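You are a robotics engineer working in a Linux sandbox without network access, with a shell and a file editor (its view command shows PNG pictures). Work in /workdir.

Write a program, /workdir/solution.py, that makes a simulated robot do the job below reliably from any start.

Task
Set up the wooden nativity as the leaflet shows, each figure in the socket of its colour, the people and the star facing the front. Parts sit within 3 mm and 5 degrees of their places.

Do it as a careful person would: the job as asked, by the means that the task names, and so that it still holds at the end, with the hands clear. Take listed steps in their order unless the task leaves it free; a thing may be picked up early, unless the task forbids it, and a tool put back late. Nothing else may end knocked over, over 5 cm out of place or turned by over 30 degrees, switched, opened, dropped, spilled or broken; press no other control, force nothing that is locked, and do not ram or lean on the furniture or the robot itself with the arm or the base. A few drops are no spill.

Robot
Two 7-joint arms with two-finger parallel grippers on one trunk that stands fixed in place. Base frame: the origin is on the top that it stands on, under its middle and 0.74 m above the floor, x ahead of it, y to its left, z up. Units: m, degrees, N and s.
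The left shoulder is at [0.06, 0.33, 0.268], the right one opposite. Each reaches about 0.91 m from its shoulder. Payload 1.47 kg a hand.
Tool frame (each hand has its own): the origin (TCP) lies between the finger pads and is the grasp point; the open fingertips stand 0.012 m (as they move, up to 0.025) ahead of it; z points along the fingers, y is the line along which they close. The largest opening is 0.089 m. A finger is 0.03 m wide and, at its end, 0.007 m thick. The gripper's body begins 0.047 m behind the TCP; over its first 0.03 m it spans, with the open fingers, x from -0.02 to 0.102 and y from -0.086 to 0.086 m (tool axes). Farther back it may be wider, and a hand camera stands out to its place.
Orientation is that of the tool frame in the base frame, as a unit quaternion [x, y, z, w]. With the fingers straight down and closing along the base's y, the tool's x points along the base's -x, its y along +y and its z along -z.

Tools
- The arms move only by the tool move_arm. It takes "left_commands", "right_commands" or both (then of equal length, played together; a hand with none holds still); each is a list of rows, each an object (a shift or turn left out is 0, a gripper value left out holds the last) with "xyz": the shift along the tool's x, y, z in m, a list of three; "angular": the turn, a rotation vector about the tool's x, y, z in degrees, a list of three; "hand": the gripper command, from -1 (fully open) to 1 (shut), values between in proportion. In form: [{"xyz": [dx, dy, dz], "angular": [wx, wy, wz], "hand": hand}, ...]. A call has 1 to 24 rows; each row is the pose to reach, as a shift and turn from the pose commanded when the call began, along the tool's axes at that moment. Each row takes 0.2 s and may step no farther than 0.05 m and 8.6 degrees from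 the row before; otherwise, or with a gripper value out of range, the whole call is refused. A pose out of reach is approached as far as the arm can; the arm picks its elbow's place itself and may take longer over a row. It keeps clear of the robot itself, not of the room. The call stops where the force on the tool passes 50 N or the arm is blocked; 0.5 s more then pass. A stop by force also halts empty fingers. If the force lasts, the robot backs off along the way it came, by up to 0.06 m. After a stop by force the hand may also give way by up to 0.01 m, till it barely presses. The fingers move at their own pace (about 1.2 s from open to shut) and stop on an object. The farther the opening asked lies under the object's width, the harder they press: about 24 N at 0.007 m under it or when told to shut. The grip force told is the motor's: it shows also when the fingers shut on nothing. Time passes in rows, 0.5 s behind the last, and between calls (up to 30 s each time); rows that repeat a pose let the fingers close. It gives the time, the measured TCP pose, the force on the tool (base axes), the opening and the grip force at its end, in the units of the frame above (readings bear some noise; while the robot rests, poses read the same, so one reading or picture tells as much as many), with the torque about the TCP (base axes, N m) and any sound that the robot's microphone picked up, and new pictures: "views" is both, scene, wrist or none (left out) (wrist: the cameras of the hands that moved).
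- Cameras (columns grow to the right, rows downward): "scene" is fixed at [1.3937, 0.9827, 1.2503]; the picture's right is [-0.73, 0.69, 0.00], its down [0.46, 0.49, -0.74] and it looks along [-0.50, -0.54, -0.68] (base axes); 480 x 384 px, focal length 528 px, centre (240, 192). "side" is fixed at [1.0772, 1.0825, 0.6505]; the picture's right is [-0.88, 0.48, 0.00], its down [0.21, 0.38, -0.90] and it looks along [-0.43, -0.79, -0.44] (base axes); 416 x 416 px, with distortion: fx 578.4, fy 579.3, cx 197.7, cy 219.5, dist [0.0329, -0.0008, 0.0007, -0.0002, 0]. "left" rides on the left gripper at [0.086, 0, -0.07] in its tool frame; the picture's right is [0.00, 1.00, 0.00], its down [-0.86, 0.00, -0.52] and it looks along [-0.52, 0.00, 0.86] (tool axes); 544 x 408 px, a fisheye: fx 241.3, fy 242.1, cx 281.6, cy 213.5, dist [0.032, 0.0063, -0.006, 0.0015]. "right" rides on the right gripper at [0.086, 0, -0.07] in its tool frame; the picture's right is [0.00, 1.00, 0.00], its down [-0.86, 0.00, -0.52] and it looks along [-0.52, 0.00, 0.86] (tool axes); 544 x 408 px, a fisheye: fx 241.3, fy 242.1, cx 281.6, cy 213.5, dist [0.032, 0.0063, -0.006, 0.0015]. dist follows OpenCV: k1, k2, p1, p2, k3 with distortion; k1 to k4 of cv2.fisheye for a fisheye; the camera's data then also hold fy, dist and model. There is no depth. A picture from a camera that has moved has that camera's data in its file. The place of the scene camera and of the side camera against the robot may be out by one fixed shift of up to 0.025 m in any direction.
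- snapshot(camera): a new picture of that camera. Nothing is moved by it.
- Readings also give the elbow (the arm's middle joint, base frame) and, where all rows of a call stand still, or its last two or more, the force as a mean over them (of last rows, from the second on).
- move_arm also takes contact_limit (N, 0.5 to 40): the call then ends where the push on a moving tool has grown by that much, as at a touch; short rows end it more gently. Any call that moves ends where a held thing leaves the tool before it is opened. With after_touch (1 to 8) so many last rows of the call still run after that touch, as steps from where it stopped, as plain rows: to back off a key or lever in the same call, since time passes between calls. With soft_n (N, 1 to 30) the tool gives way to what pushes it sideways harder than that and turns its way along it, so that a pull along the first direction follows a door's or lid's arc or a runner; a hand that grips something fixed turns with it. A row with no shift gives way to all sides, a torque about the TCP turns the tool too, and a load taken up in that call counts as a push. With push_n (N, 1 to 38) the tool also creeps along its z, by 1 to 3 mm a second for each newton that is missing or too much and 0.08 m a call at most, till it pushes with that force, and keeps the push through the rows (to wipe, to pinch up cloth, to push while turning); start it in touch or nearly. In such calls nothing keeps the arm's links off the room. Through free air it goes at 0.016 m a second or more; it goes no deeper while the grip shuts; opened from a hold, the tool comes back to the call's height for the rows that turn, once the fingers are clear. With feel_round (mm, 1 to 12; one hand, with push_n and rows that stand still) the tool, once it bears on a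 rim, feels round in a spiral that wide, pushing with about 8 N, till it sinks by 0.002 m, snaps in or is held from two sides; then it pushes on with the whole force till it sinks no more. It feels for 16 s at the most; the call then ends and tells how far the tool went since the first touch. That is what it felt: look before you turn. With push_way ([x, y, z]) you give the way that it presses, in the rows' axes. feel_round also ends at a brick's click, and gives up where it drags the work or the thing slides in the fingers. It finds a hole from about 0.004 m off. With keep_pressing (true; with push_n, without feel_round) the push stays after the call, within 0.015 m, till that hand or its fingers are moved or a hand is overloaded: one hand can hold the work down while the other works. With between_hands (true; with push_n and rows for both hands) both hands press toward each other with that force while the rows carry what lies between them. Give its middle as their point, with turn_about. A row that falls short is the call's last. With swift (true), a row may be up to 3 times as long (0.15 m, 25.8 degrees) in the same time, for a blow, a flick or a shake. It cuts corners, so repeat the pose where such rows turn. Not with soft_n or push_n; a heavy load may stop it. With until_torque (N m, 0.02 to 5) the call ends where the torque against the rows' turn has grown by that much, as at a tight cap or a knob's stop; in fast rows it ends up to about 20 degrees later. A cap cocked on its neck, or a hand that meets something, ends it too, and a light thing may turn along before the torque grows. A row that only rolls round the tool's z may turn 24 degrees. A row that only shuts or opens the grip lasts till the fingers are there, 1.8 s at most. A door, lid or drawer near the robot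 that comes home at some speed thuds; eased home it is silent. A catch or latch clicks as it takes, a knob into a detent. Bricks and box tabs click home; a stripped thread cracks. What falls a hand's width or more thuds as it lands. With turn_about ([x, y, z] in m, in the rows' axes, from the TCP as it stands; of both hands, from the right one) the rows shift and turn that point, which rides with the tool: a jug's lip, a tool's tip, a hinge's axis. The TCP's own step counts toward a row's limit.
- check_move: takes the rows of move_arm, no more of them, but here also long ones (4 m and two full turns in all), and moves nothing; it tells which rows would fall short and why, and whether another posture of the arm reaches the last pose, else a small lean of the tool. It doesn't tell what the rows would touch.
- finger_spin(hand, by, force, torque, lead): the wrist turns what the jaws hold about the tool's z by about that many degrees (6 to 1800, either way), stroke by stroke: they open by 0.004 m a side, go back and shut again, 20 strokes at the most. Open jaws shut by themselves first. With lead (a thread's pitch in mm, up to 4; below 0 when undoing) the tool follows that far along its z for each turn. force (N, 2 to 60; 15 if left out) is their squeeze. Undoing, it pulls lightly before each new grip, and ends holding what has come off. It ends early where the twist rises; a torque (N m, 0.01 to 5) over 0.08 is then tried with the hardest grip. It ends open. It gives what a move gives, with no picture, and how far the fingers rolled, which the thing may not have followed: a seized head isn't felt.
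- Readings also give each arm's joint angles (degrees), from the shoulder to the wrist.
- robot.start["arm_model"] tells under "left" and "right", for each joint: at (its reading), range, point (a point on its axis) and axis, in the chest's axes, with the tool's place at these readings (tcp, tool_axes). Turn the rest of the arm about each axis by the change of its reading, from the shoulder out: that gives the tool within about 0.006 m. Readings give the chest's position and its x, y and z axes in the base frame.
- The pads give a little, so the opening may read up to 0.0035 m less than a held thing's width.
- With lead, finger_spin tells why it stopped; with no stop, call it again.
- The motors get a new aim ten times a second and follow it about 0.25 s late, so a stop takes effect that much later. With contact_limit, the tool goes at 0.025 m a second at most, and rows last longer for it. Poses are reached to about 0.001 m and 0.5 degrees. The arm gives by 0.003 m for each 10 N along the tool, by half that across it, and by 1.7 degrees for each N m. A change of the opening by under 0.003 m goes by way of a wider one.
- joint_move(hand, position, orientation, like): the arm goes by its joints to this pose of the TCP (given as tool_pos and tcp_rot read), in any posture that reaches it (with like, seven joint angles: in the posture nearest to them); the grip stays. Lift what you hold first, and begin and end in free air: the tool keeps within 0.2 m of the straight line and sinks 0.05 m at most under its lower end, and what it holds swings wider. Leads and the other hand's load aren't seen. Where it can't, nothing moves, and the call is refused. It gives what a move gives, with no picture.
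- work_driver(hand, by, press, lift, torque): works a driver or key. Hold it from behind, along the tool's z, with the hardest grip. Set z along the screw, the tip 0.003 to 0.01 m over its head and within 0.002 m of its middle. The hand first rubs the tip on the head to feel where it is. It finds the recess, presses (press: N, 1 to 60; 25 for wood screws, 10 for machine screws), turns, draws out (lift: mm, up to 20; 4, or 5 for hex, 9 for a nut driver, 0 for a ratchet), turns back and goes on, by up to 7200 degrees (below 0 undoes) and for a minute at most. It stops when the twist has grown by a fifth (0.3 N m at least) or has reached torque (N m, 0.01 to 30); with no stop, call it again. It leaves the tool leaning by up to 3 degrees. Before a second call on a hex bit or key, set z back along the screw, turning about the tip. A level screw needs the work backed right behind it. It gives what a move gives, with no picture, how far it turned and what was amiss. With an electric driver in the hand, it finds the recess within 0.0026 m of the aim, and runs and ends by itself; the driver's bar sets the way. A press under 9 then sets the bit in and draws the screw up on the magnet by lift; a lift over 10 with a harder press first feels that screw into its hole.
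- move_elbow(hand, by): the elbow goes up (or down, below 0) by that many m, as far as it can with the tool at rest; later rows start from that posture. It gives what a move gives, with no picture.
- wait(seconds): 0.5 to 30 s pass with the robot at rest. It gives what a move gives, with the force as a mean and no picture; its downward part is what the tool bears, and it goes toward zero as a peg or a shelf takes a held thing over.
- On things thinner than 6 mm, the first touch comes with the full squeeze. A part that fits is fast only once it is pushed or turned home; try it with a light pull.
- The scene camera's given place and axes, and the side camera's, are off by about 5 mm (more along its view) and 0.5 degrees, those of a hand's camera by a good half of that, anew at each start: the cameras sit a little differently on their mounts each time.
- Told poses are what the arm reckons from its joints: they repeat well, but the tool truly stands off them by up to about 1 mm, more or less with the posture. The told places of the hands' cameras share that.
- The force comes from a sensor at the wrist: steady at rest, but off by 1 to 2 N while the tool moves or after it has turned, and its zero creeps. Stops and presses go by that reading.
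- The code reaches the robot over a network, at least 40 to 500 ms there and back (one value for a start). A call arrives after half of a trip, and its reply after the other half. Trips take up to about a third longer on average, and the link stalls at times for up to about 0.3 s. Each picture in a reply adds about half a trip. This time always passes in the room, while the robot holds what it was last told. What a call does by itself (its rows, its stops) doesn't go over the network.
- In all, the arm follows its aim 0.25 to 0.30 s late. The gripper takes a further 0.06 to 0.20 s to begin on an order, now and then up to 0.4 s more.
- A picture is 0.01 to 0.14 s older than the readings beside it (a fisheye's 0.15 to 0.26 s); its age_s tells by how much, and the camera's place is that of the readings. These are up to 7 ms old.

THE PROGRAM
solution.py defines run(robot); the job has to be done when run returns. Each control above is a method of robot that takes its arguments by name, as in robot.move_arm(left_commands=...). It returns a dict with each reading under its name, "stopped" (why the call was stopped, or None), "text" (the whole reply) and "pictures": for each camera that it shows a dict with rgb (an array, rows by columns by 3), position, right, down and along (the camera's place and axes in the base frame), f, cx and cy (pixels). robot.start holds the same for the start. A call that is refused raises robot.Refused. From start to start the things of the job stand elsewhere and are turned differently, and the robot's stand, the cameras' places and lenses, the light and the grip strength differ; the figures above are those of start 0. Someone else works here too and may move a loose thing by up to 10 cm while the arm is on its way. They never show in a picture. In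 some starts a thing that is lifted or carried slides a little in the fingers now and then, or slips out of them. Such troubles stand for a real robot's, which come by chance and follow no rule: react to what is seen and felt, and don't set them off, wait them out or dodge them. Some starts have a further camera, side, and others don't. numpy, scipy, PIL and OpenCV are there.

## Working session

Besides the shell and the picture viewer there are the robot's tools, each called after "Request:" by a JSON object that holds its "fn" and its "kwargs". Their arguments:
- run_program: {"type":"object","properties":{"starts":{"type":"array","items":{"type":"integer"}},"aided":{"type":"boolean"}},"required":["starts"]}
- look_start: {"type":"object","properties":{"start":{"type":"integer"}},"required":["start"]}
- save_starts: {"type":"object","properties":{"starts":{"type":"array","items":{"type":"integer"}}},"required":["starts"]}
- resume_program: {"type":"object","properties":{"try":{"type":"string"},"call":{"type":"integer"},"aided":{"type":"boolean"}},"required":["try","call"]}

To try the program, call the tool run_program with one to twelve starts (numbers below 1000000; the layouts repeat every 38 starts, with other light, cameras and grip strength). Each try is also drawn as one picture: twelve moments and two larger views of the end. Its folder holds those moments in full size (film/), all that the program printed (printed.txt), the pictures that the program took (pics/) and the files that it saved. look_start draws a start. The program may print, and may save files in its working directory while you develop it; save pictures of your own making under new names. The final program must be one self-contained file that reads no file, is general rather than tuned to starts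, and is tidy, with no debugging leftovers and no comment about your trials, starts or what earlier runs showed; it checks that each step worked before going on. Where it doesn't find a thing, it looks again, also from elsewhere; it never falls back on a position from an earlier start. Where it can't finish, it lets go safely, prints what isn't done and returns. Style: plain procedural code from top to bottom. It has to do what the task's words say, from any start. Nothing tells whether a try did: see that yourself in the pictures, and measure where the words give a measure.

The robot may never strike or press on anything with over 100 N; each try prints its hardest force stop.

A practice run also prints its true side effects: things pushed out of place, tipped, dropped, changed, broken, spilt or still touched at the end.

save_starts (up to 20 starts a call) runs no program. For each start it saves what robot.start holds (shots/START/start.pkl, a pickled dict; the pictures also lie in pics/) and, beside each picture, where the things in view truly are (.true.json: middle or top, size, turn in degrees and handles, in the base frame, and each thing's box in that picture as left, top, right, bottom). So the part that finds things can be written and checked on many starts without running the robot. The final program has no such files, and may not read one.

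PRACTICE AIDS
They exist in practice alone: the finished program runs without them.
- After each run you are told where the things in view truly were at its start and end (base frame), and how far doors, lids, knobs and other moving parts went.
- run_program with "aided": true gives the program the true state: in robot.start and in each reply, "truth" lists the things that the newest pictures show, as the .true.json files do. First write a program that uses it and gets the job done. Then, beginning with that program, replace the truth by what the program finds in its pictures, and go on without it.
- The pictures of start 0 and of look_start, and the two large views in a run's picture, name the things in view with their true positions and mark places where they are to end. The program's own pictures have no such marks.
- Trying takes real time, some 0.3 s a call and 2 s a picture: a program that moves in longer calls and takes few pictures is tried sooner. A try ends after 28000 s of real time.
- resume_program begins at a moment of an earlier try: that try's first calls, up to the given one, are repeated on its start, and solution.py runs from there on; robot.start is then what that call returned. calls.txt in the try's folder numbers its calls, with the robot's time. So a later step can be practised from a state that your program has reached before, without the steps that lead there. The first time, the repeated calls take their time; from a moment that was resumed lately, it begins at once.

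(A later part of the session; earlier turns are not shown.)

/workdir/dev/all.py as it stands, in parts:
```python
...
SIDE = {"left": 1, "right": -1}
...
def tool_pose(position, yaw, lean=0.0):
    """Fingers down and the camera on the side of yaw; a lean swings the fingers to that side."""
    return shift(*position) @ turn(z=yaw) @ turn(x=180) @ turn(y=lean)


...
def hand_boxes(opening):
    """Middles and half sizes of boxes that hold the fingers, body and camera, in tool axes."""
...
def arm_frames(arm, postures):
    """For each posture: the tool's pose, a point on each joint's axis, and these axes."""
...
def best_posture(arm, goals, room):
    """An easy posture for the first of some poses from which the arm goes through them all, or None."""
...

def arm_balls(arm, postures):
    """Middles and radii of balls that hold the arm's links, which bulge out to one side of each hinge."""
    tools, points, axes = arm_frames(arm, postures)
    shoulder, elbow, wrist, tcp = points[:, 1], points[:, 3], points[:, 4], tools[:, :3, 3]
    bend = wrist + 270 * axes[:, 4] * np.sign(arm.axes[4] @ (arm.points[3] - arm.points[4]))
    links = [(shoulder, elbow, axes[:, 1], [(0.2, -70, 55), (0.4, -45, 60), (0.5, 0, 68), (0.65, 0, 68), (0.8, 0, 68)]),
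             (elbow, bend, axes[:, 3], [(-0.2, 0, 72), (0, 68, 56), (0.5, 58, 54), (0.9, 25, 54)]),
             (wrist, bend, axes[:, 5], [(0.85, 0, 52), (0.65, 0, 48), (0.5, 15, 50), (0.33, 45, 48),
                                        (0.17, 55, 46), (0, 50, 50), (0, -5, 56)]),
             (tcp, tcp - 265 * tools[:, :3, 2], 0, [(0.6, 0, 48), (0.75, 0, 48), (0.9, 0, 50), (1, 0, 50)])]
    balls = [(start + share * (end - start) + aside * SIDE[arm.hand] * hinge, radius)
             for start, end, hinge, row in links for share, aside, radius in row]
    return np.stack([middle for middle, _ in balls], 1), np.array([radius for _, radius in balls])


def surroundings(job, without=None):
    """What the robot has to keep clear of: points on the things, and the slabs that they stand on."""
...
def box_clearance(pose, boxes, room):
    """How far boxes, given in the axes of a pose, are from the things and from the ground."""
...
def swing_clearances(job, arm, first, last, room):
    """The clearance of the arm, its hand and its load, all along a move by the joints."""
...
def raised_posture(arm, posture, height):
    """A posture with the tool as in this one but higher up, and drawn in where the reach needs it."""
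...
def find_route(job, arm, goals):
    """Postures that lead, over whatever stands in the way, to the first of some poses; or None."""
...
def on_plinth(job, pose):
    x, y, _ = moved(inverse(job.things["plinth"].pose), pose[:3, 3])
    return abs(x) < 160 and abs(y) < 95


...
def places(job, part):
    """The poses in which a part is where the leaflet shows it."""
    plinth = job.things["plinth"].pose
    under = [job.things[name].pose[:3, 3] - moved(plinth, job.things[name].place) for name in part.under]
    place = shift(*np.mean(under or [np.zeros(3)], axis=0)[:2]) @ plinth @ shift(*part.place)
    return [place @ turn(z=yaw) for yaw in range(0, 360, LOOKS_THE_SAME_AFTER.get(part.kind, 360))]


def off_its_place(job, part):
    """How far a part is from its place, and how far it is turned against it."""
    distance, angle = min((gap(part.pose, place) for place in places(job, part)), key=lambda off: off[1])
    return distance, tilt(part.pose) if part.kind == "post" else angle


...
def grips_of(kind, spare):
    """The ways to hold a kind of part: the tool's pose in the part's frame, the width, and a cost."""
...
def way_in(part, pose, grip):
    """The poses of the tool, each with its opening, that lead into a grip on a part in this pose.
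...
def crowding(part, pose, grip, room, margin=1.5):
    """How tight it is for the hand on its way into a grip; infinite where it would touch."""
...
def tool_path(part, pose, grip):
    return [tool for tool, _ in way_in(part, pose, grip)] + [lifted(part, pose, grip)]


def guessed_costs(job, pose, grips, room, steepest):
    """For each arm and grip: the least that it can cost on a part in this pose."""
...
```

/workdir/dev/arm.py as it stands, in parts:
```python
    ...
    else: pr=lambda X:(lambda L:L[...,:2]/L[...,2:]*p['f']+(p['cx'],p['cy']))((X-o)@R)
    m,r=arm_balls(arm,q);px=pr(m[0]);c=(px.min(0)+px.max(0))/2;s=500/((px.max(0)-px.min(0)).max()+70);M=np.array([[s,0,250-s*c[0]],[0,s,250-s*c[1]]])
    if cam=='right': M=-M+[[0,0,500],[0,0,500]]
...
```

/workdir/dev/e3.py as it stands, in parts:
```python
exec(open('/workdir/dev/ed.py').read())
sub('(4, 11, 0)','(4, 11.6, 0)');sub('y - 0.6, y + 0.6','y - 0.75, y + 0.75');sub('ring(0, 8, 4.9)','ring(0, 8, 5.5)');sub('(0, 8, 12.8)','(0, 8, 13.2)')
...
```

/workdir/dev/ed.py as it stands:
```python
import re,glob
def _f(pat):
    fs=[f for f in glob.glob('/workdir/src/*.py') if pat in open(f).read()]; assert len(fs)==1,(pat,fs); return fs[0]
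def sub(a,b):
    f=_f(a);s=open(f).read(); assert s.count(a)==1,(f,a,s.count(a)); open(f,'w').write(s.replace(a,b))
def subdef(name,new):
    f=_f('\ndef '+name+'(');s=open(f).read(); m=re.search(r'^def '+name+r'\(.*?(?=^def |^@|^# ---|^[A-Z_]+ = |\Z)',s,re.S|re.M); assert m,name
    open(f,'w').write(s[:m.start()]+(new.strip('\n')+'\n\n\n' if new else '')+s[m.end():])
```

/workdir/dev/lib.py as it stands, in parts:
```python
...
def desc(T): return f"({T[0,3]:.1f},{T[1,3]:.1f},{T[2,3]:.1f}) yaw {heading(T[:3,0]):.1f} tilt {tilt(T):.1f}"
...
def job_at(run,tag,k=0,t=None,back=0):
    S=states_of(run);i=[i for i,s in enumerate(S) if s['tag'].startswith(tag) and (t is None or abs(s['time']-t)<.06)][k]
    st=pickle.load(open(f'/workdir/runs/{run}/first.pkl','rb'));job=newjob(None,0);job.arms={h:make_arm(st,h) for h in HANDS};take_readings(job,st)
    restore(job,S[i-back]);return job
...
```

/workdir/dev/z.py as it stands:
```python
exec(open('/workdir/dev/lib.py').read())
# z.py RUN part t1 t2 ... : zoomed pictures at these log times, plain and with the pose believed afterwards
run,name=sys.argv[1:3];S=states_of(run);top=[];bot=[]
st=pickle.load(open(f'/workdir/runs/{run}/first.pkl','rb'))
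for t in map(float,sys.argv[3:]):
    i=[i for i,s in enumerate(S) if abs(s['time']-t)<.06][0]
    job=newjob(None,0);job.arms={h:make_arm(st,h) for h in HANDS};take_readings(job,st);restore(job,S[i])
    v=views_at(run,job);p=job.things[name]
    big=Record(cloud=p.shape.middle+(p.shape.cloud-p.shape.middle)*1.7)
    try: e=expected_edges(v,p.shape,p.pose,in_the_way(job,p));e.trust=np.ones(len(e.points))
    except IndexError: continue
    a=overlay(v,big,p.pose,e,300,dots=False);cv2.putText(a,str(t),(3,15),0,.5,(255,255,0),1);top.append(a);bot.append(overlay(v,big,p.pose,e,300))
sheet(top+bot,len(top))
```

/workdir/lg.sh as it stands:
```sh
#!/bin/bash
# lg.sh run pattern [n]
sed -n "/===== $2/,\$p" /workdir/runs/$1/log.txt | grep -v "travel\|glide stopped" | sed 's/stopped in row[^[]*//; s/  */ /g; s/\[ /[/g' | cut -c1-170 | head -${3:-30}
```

View /workdir/pics/a.png

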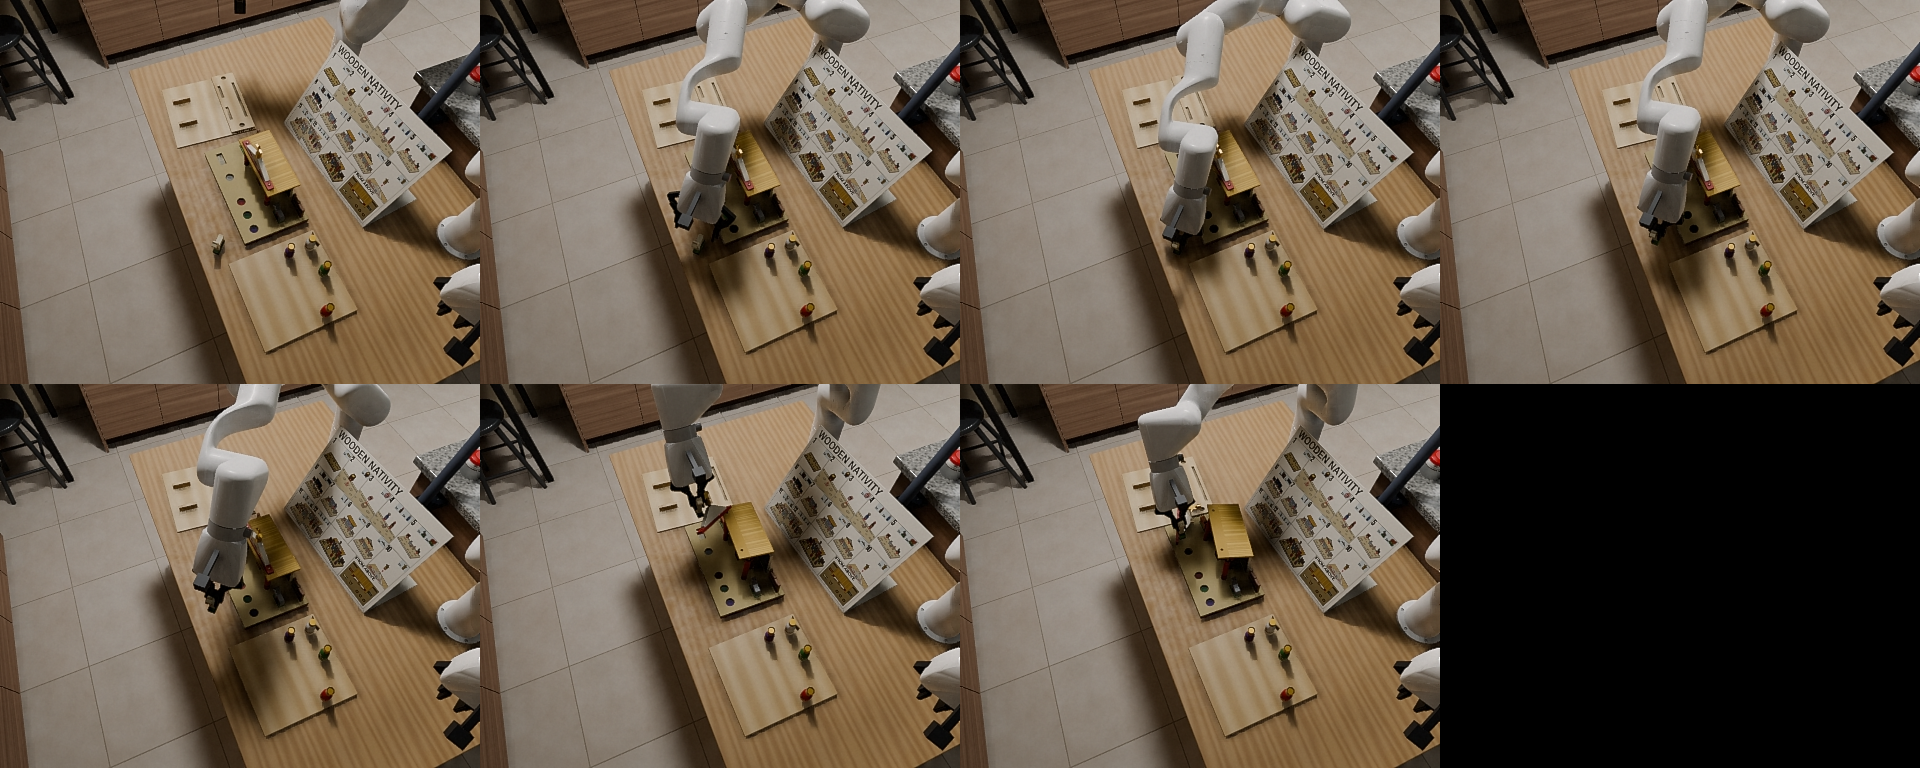

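```bash
cd /workdir && python3 - <<'EOF'
exec(open('/workdir/dev/ed.py').read())
subdef('arm_balls','''def arm_balls(arm, postures):
    """Middles and radii of balls that hold the arm's links, which bulge out to one side of each hinge."""
    tools, points, axes = arm_frames(arm, postures)
    shoulder, elbow, wrist, tcp = points[:, 1], points[:, 3], points[:, 4], tools[:, :3, 3]
    upper = shoulder + 293 * axes[:, 2] * np.sign(arm.axes[2] @ (arm.points[3] - arm.points[1]))
    lower = wrist + 270 * axes[:, 4] * np.sign(arm.axes[4] @ (arm.points[3] - arm.points[4]))
    links = [(shoulder, upper, axes[:, 1], [(0.2, -72, 58), (0.4, -58, 58), (0.55, 0, 62), (0.7, 0, 60), (0.85, 0, 60)]),
             (elbow, lower, axes[:, 3], [(-0.1, 0, 70), (0, 68, 58), (0.5, 58, 54), (0.9, 25, 54)]),
             (wrist, lower, axes[:, 5], [(0.85, 0, 52), (0.65, 0, 48), (0.5, 15, 50), (0.33, 45, 48),
                                         (0.17, 55, 46), (0, 50, 50), (0, -5, 58)]),
             (tcp, tcp - 265 * tools[:, :3, 2], 0, [(0.6, 0, 46), (0.75, 0, 46), (0.9, 0, 48), (1.02, 0, 52)])]
    balls = [(start + share * (end - start) + aside * SIDE[arm.hand] * hinge, radius)
             for start, end, hinge, row in links for share, aside, radius in row]
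    return np.stack([middle for middle, _ in balls], 1), np.array([radius for _, radius in balls])
''')
EOF
timeout 100 python3 dev/arm.py right
timeout 200 python3 - <<'EOF'
exec(open('/workdir/dev/lib.py').read())
job=job_at('017_start67','===== llama 0');part=job.things['llama'];room=surroundings(job,part);goal=places(job,part)[0];print(desc(goal),desc(job.things['leaflet'].pose))
for p in job.parts: 
    if not on_plinth(job,p.pose) or off_its_place(job,p)[0]>2: print(p.name,desc(p.pose))
grips=grips_of('llama',False);c=guessed_costs(job,goal,grips,room,-.45).reshape(2,-1)
for k,arm in enumerate(job.arms.values()):
    for i in np.argsort(c[k])[:8]:
        g=grips[i];print(arm.hand,c[k,i].round(1),g.pose[:3,3],g.pose[:3,2],g.pose[:3,0],crowding(part,goal,g,room),[np.round(box_clearance(t,hand_boxes(o),room),1) for t,o in way_in(part,goal,g)][::3],best_posture(arm,tool_path(part,goal,g),room))
EOF
```

```text
(658.0,81.1,8.0) yaw -175.5 tilt 0.3 (309.6,36.6,0.0) yaw 81.9 tilt 0.0
star (546.1,9.9,154.2) yaw -176.9 tilt 1.1
llama (572.2,444.7,8.0) yaw 90.1 tilt 0.0
angel (452.9,294.3,8.0) yaw 89.7 tilt 0.0
red king (512.2,444.8,8.0) yaw -142.5 tilt 0.0
green king (452.6,369.6,8.0) yaw 94.1 tilt 0.0
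purple king (512.7,294.6,8.0) yaw 94.1 tilt 0.0
left 1.6 [ 1.   -0.   46.97] [ 0.  0. -1.] [-1.  0.  0.] inf [array([26.7, 53.8]), array([ -0.1, -11.2])] [22.75 40.84 -0.02 76.43 -0.32 62.79 27.39]
left 2.1 [ 1.   -0.   51.97] [ 0.  0. -1.] [-1.  0.  0.] inf [array([26.7, 58.8]), array([-0.1, -6.2])] [22.76 40.55 -0.02 76.08 -0.32 63.43 27.39]
left 2.1 [ 9.   -0.   46.97] [ 0.  0. -1.] [-1.  0.  0.] inf [array([26.4, 33.8]), array([ -0.3, -31.2])] [23.08 39.23 -0.02 79.14 -0.33 61.7  27.72]
left 2.1 [-7.   -0.   46.97] [ 0.  0. -1.] [-1.  0.  0.] inf [array([29. , 53.8]), array([ -0.1, -11.2])] [22.43 42.53 -0.02 73.59 -0.32 63.94 27.06]
left 2.4 [ 4.87 -0.   46.46] [-0.26  0.   -0.97] [-0.97  0.    0.26] inf [array([24.1, 30.4]), array([ -5.8, -34.6])] [ 24.64  31.1   -0.04  96.78 -11.81  39.61  37.37]
left 2.6 [ 9.   -0.   51.97] [ 0.  0. -1.] [-1.  0.  0.] inf [array([26.4, 38.8]), array([ -0.3, -26.2])] [23.08 38.93 -0.02 78.8  -0.32 62.34 27.72]
left 2.7 [-7.   -0.   51.97] [ 0.  0. -1.] [-1.  0.  0.] inf [array([29. , 58.8]), array([-0.1, -6.2])] [22.44 42.25 -0.02 73.23 -0.32 64.59 27.06]
left 2.8 [ 1.    0.   46.97] [ 0. -0. -1.] [1. 0. 0.] inf [array([26.7, 53.8]), array([ -0.1, -11.2])] [  22.7    40.84    0.12   76.44   -0.41   62.78 -152.52]
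right 3.1 [ 4.87 -0.   46.46] [-0.26  0.   -0.97] [-0.97  0.    0.26] inf [array([24.1, 30.4]), array([ -5.8, -34.6])] [36.68 47.58 -0.04 69.17 -9.93 50.7  37.69]
right 3.3 [12.6  -0.   44.39] [-0.26  0.   -0.97] [-0.97  0.    0.26] inf [array([21.8, 28.3]), array([ -3.4, -36.7])] [ 37.    46.08  -0.04  72.09 -10.23  49.34  38.38]
right 3.6 [ 8.48 -0.   44.96] [-0.5   0.   -0.87] [-0.87  0.    0.5 ] inf [array([15.5, 24.5]), array([ -1.6, -40.5])] [ 37.44  40.37  -0.12  87.01 -31.76  30.47  57.47]
right 3.6 [ 6.17 -0.   51.29] [-0.26  0.   -0.97] [-0.97  0.    0.26] inf [array([26.4, 35.2]), array([ -5.8, -29.8])] [36.75 46.98 -0.04 69.39 -9.9  51.08 37.68]
right 3.8 [13.9  -0.   49.22] [-0.26  0.   -0.97] [-0.97  0.    0.26] inf [array([24.1, 33.2]), array([ -6. , -31.8])] [ 37.06  45.49  -0.04  72.3  -10.19  49.73  38.36]
right 4.1 [-2.85 -0.   48.53] [-0.26  0.   -0.97] [-0.97  0.    0.26] inf [array([26.2, 46.8]), array([ -0.3, -18.2])] [36.37 49.18 -0.04 66.05 -9.65 52.15 37.01]
right 4.1 [15.41 -0.   40.96] [-0.5   0.   -0.87] [-0.87  0.    0.5 ] inf [array([ 9.3, 20.5]), array([ -4.6, -44.5])] [ 37.67  39.66  -0.12  88.8  -32.88  29.65  58.93]
right 4.1 [10.98 -0.   49.29] [-0.5   0.   -0.87] [-0.87  0.    0.5 ] inf [array([15.5, 28.8]), array([ -4.7, -36.2])] [ 37.58  39.57  -0.11  87.6  -31.66  30.7   57.45]
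```

View /workdir/pics/a.png

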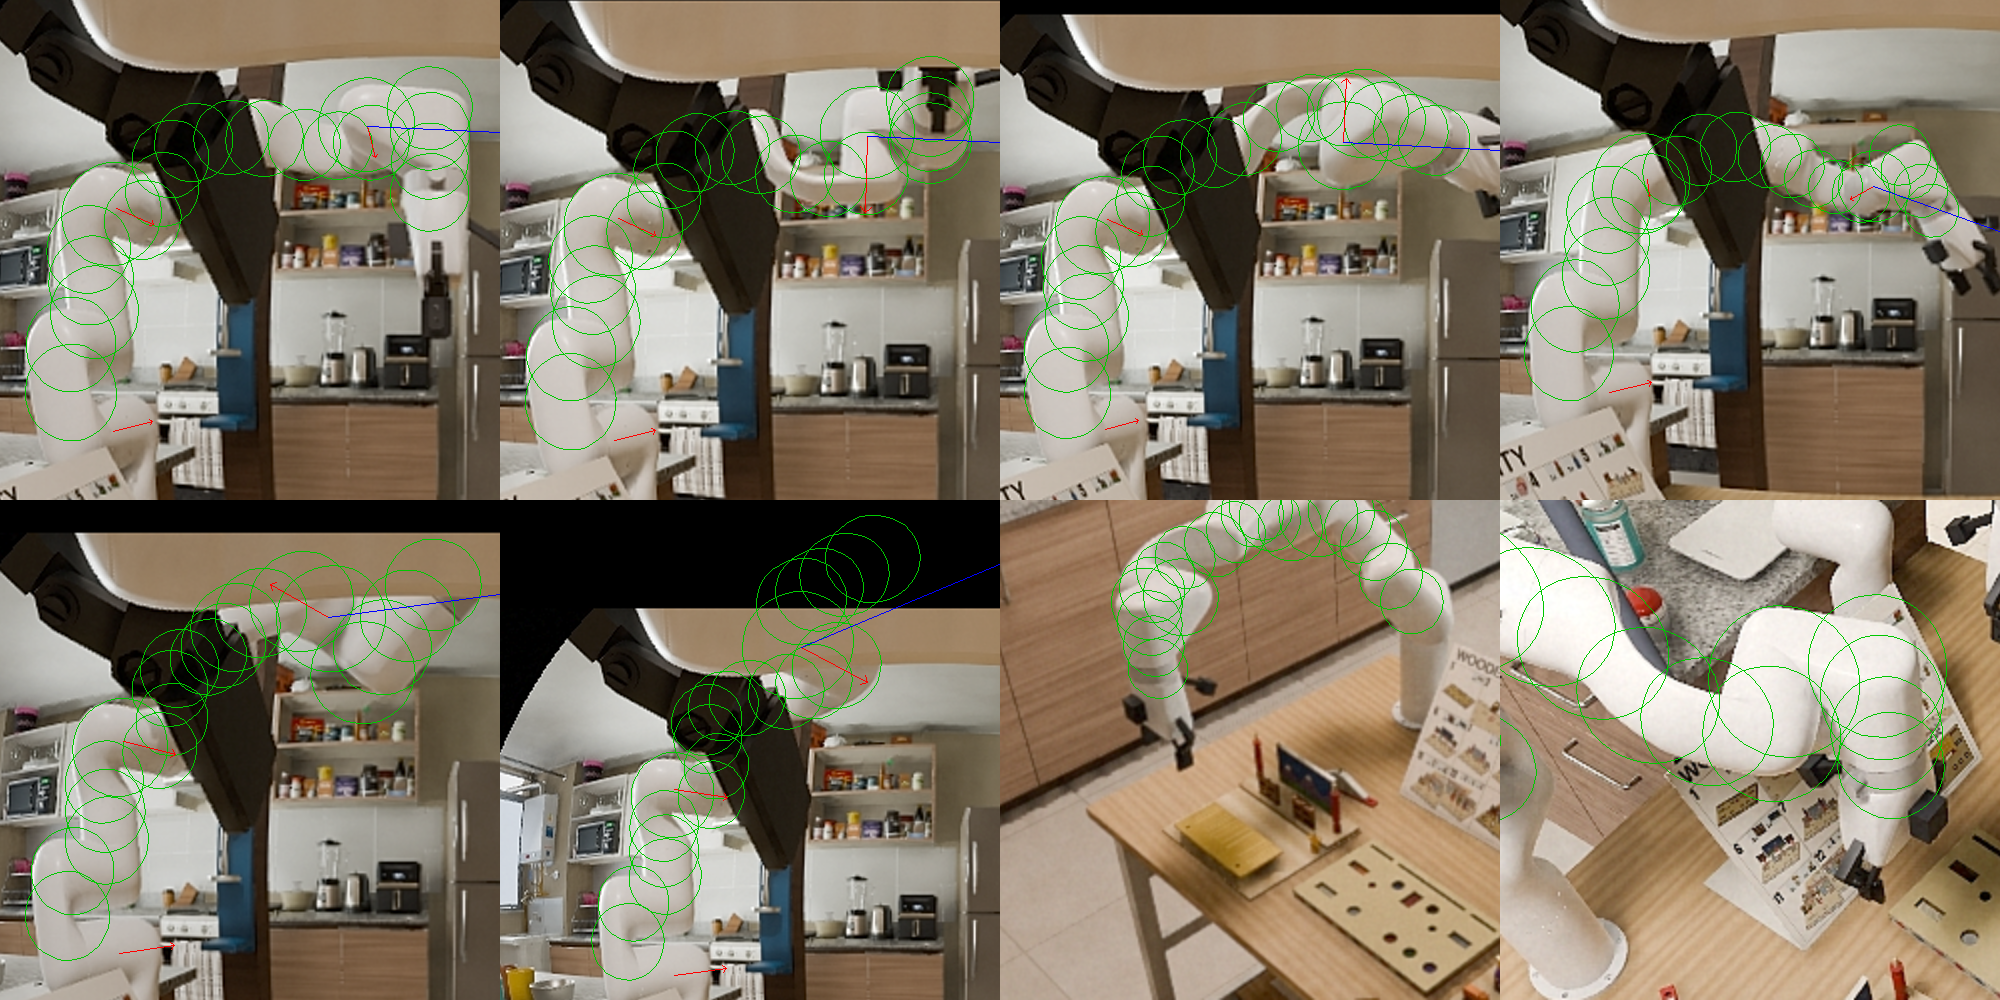

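```bash
cd /workdir && f() { sed -n "/^ *$2/,/^ *$3/p" runs/017_start$1/log.txt | sed 's/  */ /g; s/\[ /[/g' | cut -c1-160; echo; }; ./lg.sh 017_start90 "ox 0" 1; grep -B14 -m1 "TROUBLE ox" runs/017_start90/log.txt | sed 's/  */ /g; s/\[ /[/g' | cut -c1-160; echo;  grep -B12 -A3 -m1 "TROUBLE red king" runs/017_start68/log.txt | sed 's/  */ /g; s/\[ /[/g' | cut -c1-160; echo; grep -B22 -m1 "TROUBLE roof" runs/017_start68/log.txt | sed 's/  */ /g; s/\[ /[/g' | cut -c1-160; ./lg.sh 017_start68 "roof 1" 14
```

```text
 380.5 ===== ox 0
 391.7 shut 13.9 -0.85 -0.03 [0.2 0.1 0. ]
 394.3 lifted 13.9 [0.1 0.1 -0.3]
 394.3 travel left [492. -106. 120.] [45. 34. 0. 88. -0. 58. -44.] 1 1.5 2
 395.8 plinth [-1.28 -1.47 -0.85 -0.17 0.05 -0.4 ] 0.81 289
 395.8 held [0.24 0.13 -0.03 -0.01 0.05 0.01] 0.48 121 | slid [0.58 0.11 -1. ] [-0.01 1.2 0.01] 0.49 1
 399.0 plinth [0.87 1.02 0.76 -0.03 -0.18 0.25] 0.77 279
 399.0 held [-0.07 -0.02 -0. 0.01 0.03 -0. ] 0.39 121 | slid [1.42 -0.06 2.72] [0.01 -6.43 -0. ] 0.55 1
 399.0 travel right [604. -217. 230.] [5. 27. -0. 80. 15. 86. 48.] 1 22.9 8
 424.1 plinth [0.89 0.06 -0.66 -0.05 -0.16 -0.17] 0.79 273
 424.1 held [0. -0.05 -0. 0.01 0.01 -0. ] 0.34 167 | slid [-7.09 0.01 14.56] [0. 16.75 -0. ] 0.59 2
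 428.8 glide stopped stopped in row 18 (left hand): the force on the tool changed by as much as was asked; the [-0.3 0.8 0.4]
 428.8 insert 0 [-0.26 -0.33 11.43] [0.19 -0.34 0.05] [-0.3 0.8 0.4]
 431.2 pushed [0.02 0.39 0.35] [0.27 0.22 0.13] [-1. 1.3 7.7]
 435.6 ===== ox 1
 435.6 TROUBLE ox no way is free

2294.3 insert 0 [-0.11 -0.94 12.53] [-0.06 0.07 -0.21] [0.5 -0.1 0.5]
2297.0 pushed [1.01 -0.67 11.86] [-0.14 -0.21 -0.15] [-0.7 1.7 7.4]
2302.4 wiggled [0.55 -0.79 11.84] [-0.27 -0.13 -0.18] [1.3 -0.8 4. ]
2305.1 pushed [0.81 -0.75 11.76] [-0.1 -0.2 -0.25] [0.2 0.1 7.3]
2306.3 plinth [0.3 -0.08 -0.12 0.08 -0.1 -0.07] 0.68 163
2306.3 held [-1.41 0.03 -0.15 0.01 0.13 -0.01] 0.49 240 | slid [1.13 -0.04 -2.15] [0.01 5.58 -0.02] 0.54 1
2306.3 travel right [647. -250. 169.] [-2. 40. -0. 72. 26. 85. 53.] 0 4.5 4
2312.9 plinth [1.84 0.97 -0.19 0.16 -0.1 -0.14] 0.64 158
2312.9 held [-0.87 0.02 -0.14 0.01 0.18 -0.01] 0.48 298 | slid [0.75 0.01 -1.25] [0.01 4.26 -0.01] 0.54 2
2318.1 glide stopped stopped in row 14 (left hand): the force on the tool changed by as much as was asked; the [0.2 -0.4 0.8]
2318.1 insert 1 [-0.69 -0.26 0.5 ] [-0.08 0.13 0.17] [0.2 -0.4 0.8]
2321.6 ===== red king 1
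2321.6 TROUBLE red king no way is free
2321.6 ===== red king 2
2323.8 TROUBLE red king no way is free
2323.8 ===== red king 3

1549.0 held [-0.4 -0.1 -0.05 0.01 -0.06 0. ] 0.43 113 | slid [0.08 -0.1 -0.11] [0.01 3.17 -0. ] 0.46 1
1552.7 glide stopped stopped in row 10 (right hand): the force on the tool changed by as much as was asked; the [-0.4 -0.1 0.5]
1552.7 insert 0 [-0.21 0.07 10.84] [-0.12 0.1 -0.2 ] [-0.4 -0.1 0.5]
1555.3 pushed [-0.52 -0.07 0.24] [-0.17 0.25 -0.09] [-0.8 0.2 6.3]
1560.5 ===== right post 1
1560.5 travel right [623. -75. 210.] [24. 31. 0. 77. -0. 72. 71.] 0 2.1 1
1562.6 travel right [606. -75. 167.] [25. 28. 0. 89. -0. 63. -153.] 1 5.4 1
1568.0 plinth [0.25 0.4 0.7 0.24 0.14 -0.08] 0.72 354
1568.0 see right post [-0.01 0.02 -0.11] [-0.32 -0.17 1.5 ] sup 0.73 99 plain inf rival 0.55
1568.0 off right post 0.11 0.28
1568.0 ===== roof 0
1568.0 travel right [606. -75. 210.] [24. 27. 1. 84. -0. 69. -153.] 0 2.0 4
1570.0 travel right [648. -359. 147.] [-3. 27. 0. 94. 0. 59. -2.] 0 4.2 4
1574.2 see roof [-1.49 0.42 -0. ] [-0. -0. -0.58] sup 0.51 307 plain 32.57 rival 0.44
1574.2 off roof 334.71 90.19
1574.2 plan right VIA0 6 [-110.15 7.77 3. ] [0.97 -0.26 0. ] [-0.26 -0.97 -0. ] 214 40.596214 [0. 0. 0. 0.]
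1574.2 travel right [604. -487. 93.] [-34. 41. 0. 91. 52. 78. -44.] 1 4.8 1
1580.6 see roof [1.08 -0.35 -0. ] [0. -0. 0.35] sup 0.76 214 plain 15.95 rival 0.5
1588.5 shut 16.4 0.46 -0.12 [-0.4 -0.8 3. ]
1591.3 scoop 5.9 [0. 0.1 -0.5]
1594.0 lifted 5.9 [0. -0.2 -1.1]
1594.0 travel right [355. -479. 102.] [-66. 4. -0. 174. 113. 80. -88.] 5 2.9 8
1596.9 TROUBLE roof there is nowhere to look from
1596.9 ===== roof 1
1621.4 free [466.75 -459.32 18.43] 0.77 0.41 70213.23 | standing 0.3 69146.66
1621.4 search roof [466.56 -459.44 20. ] 14.79 0.0 sup 0.3 810.65 col 2.09 plain 31.22
1640.7 free [466.51 -459.37 18.4 ] 0.72 0.41 70572.45 | standing 0.3 69315.42
1640.7 search roof [466.56 -459.41 20. ] 14.8 0.0 sup 0.3 810.65 col 2.08 plain 31.06
1663.3 free [468. -458.75 17.59] 0.64 0.46 160861.37 | standing 0.33 159380.99
1663.3 search roof [467.51 -459.57 20. ] 14.0 0.0 sup 0.33 1799.35 col 2.11 plain 102.69
1663.3 TROUBLE roof it is not to be seen
1663.3 ===== roof 2
1682.5 free [466.77 -459.9 18.97] 1.08 0.39 61561.35 | standing 0.3 60778.89
1682.5 search roof [466.44 -460.96 20. ] 13.27 0.0 sup 0.3 813.1 col 1.83 plain 17.23
1701.7 free [466.55 -459.79 18.89] 1.04 0.4 62077.0 | standing 0.3 60923.41
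1701.7 search roof [466.43 -460.98 20. ] 13.27 0.0 sup 0.3 813.1 col 1.83 plain 19.24
1722.7 free [468.21 -458.97 18.26] 0.49 0.46 146386.12 | standing 0.34 144708.19
```

```bash
cd /workdir && timeout 200 python3 dev/z.py 017_start90 ox 395.8 399.0 424.1; timeout 200 python3 - <<'EOF'
exec(open('/workdir/dev/lib.py').read())
for run,tag in (('017_start90','TROUBLE ox'),('017_start68','TROUBLE red king'),('017_start59','TROUBLE manger no')):
    job=job_at(run,tag)
    for h,a in job.arms.items():
        room=surroundings(job);g=tool_pose((370, 470 * SIDE[h], 290), 25 * SIDE[h]);q=best_posture(a,[g],room)
        print(h,a.parked,a.tool[:3,3],a.joints,find_route(job,a,[g]) is not None)
        print('  ',swing_clearances(job,a,a.joints,q,room)[:12].round(),swing_clearances(job,a,a.joints,raised_posture(a,a.joints,280),room)[:12].round())
EOF
```

```text
left False [ 491.1 -121.9  128.1] [ 51.4  49.1  -1.8  60.   -9.4  84.2 -37.7] False
   [ -8. -11. -14. -15. -15. -14. -12.  -9.  -4.   0.   6.  13.] [ -8. -14. -19. -21. -21. -19. -14.  -8.   0.  10.]
right False [ 603.5 -216.9  229.1] [ 4.8 27.2  0.5 79.8 15.1 86.  47.6] True
   [-8. -4. -1.  3.  7. 11. 15. 17. 18. 19. 20. 21.] [-8. -1.  7.  7.  4.]
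left False [ 580.8 -142.8  118.7] [ 72.5  54.4 -28.3  71.4 -32.   56.5 -78. ] False
   [ -3.  -3.  -2.  -4.  -8.  -7.  -8. -12.  -6.   3.  11.   7.] [ -3. -10. -15. -19. -20. -20. -18. -14.  -8.  -1.   8.]
right False [ 647.4 -249.6  168.2] [-2.3 39.7  0.1 72.2 25.5 85.1 53.6] True
   [-4. -0.  3.  7. 11. 15. 19. 22. 26. 30. 30. 30.] [-4.  3. 10. 17. 24. 30. 30. 30. 30.]
left False [518.4 -20.  110.5] [ 30.   32.    1.1 139.3 -15.1 -52.8   1.8] False
   [ 8.  4.  0. -3. -5. -7. -8. -9. -9. -8. -6. -4.] [  8.   1.  -6. -13. -20. -26. -32. -38. -43. -48. -53. -57.]
right False [589.1 -37.1 258.9] [28.4 26.6  0.8 76.3 -0.2 77.2 29.1] True
   [ 7. 13. 19. 26. 30. 30. 30. 30. 30. 30. 30. 30.] [ 7. 16. 24.]
```

View /workdir/pics/a.png

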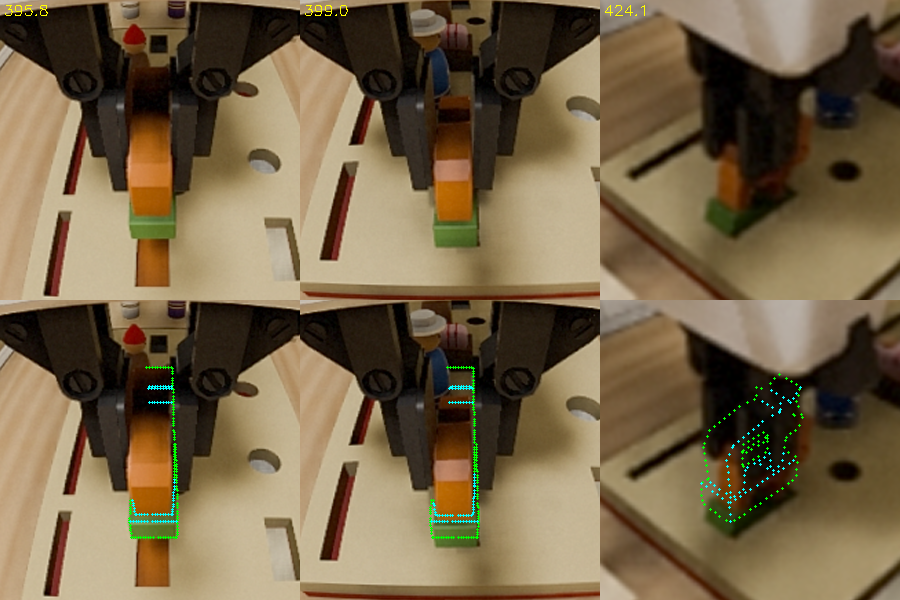

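```bash
cd /workdir && grep "search manger" runs/017_start55/log.txt | head -2; ./lg.sh 017_start55 "manger 0" 11; echo; ./lg.sh 017_start67 "manger 0" 30 | grep -v " plinth"; echo; ./lg.sh 017_start67 "left fence 0" 30| grep -v " plinth"; echo;  ./lg.sh 017_start67 "red king 0" 30 | grep -v " plinth"
```

```text
  58.7 search manger [457.54 437.15  -0.  ] -68.61 0.0 sup 0.66 573.45 col 1.82 plain inf
 113.2 search manger [514.   434.17   0.  ] 112.5 0.0 sup 0.7 611.5 col 2.16 plain inf
 58.7 ===== manger 0
 58.7 off manger 475.51 20.08
 58.7 plan left final 24 [-0. 0. 40.91] [0. -0. -1.] [0. 1. 0.] 2 2.4889228 [0. 0.]
 93.2 see manger [-0.19 -0.55 -0. ] [0. -0. 1.24] sup 0.67 188 plain inf rival 0.68
 99.2 shut 0.0 -0.67 0.51 [0.3 0. 0.1]
 100.6 TROUBLE manger the fingers did not get hold of it
 100.6 ===== manger 1
 104.6 see manger [-0.06 0.31 -0. ] [0. -0. 2.95] sup 0.11 198 plain inf rival 0.18
 113.2 free [513.95 434.15 0.19] 0.79 0.69 26242.5 | standing 0.7 26318.18
 113.2 search manger [514. 434.17 0. ] 112.5 0.0 sup 0.7 611.5 col 2.16 plain inf
 118.3 see manger [1.12 0.39 -0. ] [0. -0. 1.] sup 0.66 165 plain inf rival 0.61

 59.5 ===== manger 0
 59.5 off manger 542.71 34.54
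 59.5 plan left final 38 [0. 0. 40.06] [0. -0. -1.] [1. 0. 0.] 2 3.330938 [0. 0.]
 94.2 see manger [0.72 -0.2 -0. ] [0. 0. 0.41] sup 0.67 213 plain inf rival 0.61
 100.5 shut 38.1 0.42 0.06 [-0.2 -0.1 -0.1]
 103.9 lifted 38.1 [-0.1 -0.2 -0.3]
 107.7 held [-0.41 0. 0.15 -0. -0.01 0. ] 0.53 168 | slid [-1.79 0.01 1.54] [-0. -0.38 -0. ] 0.66 1
 111.0 held [-0.46 0. 0.05 -0. -0.01 0. ] 0.5 170 | slid [-1.67 -0.01 1.18] [-0. -0.85 -0. ] 0.61 1
 119.2 held [-0.57 0. 0.04 -0. -0.04 0. ] 0.53 187 | slid [-5.07 0.01 1.5 ] [-0. 11.78 -0. ] 0.61 2
 123.0 insert 0 [0.54 0.01 12.76] [0.16 -0.03 -0.17] [-0.1 0.4 0.5]
 125.4 pushed [-0.32 1.05 5.32] [0.16 0.31 -0.06] [0.1 1.5 5.2]
 130.6 wiggled [-0.42 1.06 4.82] [0.16 0.31 -0.06] [-0.4 0.3 3.2]
 133.1 pushed [-0.54 0.68 4.42] [0.04 0.31 -0.05] [-1.9 0.7 8.7]
 134.5 held [0.15 0.01 0.04 -0. 0.06 0. ] 0.53 174 | slid [-0.16 0.01 -1.3 ] [-0. 5.27 0. ] 0.61 1
 137.9 held [0.14 0.01 0.04 -0. 0.05 0. ] 0.53 202 | slid [-0.91 0.01 -0.62] [-0. 5.03 0. ] 0.58 2
 141.3 insert 1 [0.71 -0.23 10.2 ] [0.1 0.15 -0.02] [0.2 0. 0.2]
 143.7 pushed [1.6 0.25 8.64] [0.41 0.39 -0.19] [-0.5 1. 7.8]
 148.9 wiggled [1.49 0.56 8.72] [0.41 0.27 -0.19] [1.6 -0.1 2.8]
 151.3 pushed [1.51 0.45 8.64] [0.41 0.39 -0.19] [0. 1. 7.7]
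 152.5 held [1.32 0. 0.14 -0. -0.01 0. ] 0.44 146 | slid [1.73 0.03 -1.39] [-0. 3.65 0. ] 0.53 1
 156.2 held [1.12 0. 0.13 -0. 0.04 0. ] 0.42 169 | slid [2.41 -0.05 -2.2 ] [-0. 3.87 0. ] 0.51 2
 158.5 insert 2 [0.31 0.66 14.79] [-0.17 -0.36 -0.11] [0. 0.8 0.8]
 160.9 pushed [-0.26 1.37 8.89] [-0.33 0.33 -0.2 ] [-0.6 0.9 5.6]

 528.6 ===== left fence 0
 528.6 off left fence 314.94 84.94
 528.6 plan right final 8 [-0. -0. 60.78] [0. 0. -1.] [-1. 0. 0.] 2 3.4807801 [0. 0.]
 534.1 see left fence [1.16 -0.45 0. ] [0. -0. 0.62] sup 0.79 171 plain inf rival 0.69
 539.8 shut 8.0 0.51 0.08 [-1.3 0. 0.4]
 542.4 lifted 8.0 [-0.2 0.1 -0.1]
 545.2 TROUBLE left fence the arm was stopped: stopped (right hand): the held thing left the tool; the commanded pose is now the measured one
 545.2 ===== left fence 1
 546.8 see left fence [1.45 0.26 -0. ] [-0. -0. 1.05] sup 0.23 147 plain inf rival 0.23
 557.3 free [630.83 -3.89 148.52] 160.93 0.19 98439.41 | standing 0.19 11564.22
 557.3 search left fence [630.83 -3.89 148.52] -146.75 160.93 sup 0.19 323.55 col 1.22 plain inf
 571.7 free [496.95 -263.26 73.07] 112.45 0.28 14907.06 | standing 0.21 13289.54
 571.7 search left fence [496.95 -263.26 73.07] -4.07 112.45 sup 0.28 209.1 col 2.24 plain inf
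 587.3 free [508.32 -320.23 31.04] 89.25 0.49 24336.31 | standing 0.67 23090.02
 587.3 search left fence [508.32 -320.23 31.04] -145.51 89.25 sup 0.49 601.5 col 2.19 plain inf
 599.5 free [507.34 -321.12 29.94] 89.46 0.38 32241.67 | standing 0.38 31880.03
 599.5 search left fence [508.7 -320.94 31.43] 149.76 90.47 sup 0.38 616.2 col 2.33 plain inf
 614.2 free [507.35 -321.14 30.01] 89.52 0.37 32231.34 | standing 0.38 31880.69
 614.2 search left fence [508.7 -320.94 31.43] 149.76 90.47 sup 0.38 616.2 col 2.32 plain inf
 627.8 free [508.62 -321.09 31.3 ] 90.85 0.41 47775.12 | standing 0.41 47940.51
 627.8 search left fence [508.7 -321.06 31.48] 135.06 90.92 sup 0.41 1059.05 col 2.24 plain inf
 641.7 free [512.16 -293.24 7.95] 0.08 0.66 33045.31 | standing 0.66 33053.59
 641.7 search left fence [512.14 -293.22 8. ] -99.21 0.0 sup 0.66 757.55 col 2.28 plain inf
 646.2 see left fence [-0.35 -0.64 -0. ] [0. 0. -0.3] sup 0.66 236 plain inf rival 0.4
 646.2 off left fence 288.84 76.7
 646.2 plan right final 8 [-0. -0. 60.78] [0. 0. -1.] [-1. 0. 0.] 2 3.2355375 [0. 0.]
 650.6 see left fence [1.17 -0.22 -0. ] [0. 0. 0.12] sup 0.78 127 plain inf rival 0.69
 656.1 shut 8.0 0.43 -0.02 [0.1 -0.5 0. ]
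 659.0 lifted 8.0 [0.2 -1. -0.3]

1275.3 ===== red king 0
1281.0 see red king [0.37 -0.39 0. ] [0. -0. 129.11] sup 0.71 224 plain 0.67 rival 0.35
1287.2 see red king [-0.56 -0.89 0. ] [-0. 0. -65.64] sup 0.77 222 plain 0.76 rival 0.37
1291.7 see red king [0.93 0.29 0. ] [-0. 0. -127.42] sup 0.75 261 plain 43.79 rival 0.43
1291.7 off red king 375.2 94.27
1291.7 plan left final 24.2 [-4. -6.93 42.91] [-0. 0. -1.] [-0.5 -0.87 0. ] 68 5.566286 [0. 1.82]
1297.1 see red king [0.09 0.19 0. ] [0. -0. -1.01] sup 0.62 214 plain 15.98 rival 0.29
1302.7 shut 23.2 0.31 -0.09 [0. 0. -0.1]
1305.4 lifted 23.2 [0.1 0.1 -0.1]
1310.1 held [-1.2 0.02 -0.11 0. -0.17 -0. ] 0.51 172 | slid [0.07 0.01 -1.41] [0. -1.32 -0. ] 0.53 1
1313.0 TROUBLE red king it met something
1313.0 ===== red king 1
1324.2 see red king [2.66 0.94 0. ] [-0.03 0.06 61.29] sup 0.2 244 plain 4.7 rival 0.22
1339.5 free [499.77 69.83 8.28] 0.28 0.5 5472.85 | standing 0.5 5573.52
1339.5 search red king [499.61 69.57 8. ] 170.5 0.0 sup 0.5 309.0 col 1.12 plain 15.36
1343.8 see red king [-0.3 -0.17 0.65] [-1.24 0.16 -0.61] sup 0.74 279 plain 77.39 rival 0.35
1343.8 off red king 1.23 14.33
1343.8 plan right final 24.2 [0. -8. 42.91] [-0. 0. -1.] [-0. -1. 0.] 121 5.2087927 [0.93 1.08]
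1352.0 see red king [0.03 0.48 -0.3 ] [1.27 -0.37 -0.62] sup 0.6 187 plain 19.59 rival 0.38
1357.8 shut 23.2 0.25 -0.59 [-0.1 0.1 0.5]
1360.4 lifted 23.2 [-0.4 0.5 -0.1]
1362.5 held [-0.21 0.03 -0.03 -0. 0.04 -0. ] 0.59 184 | slid [-0.15 0.04 -0.13] [-0. 0.23 -0. ] 0.6 1
```

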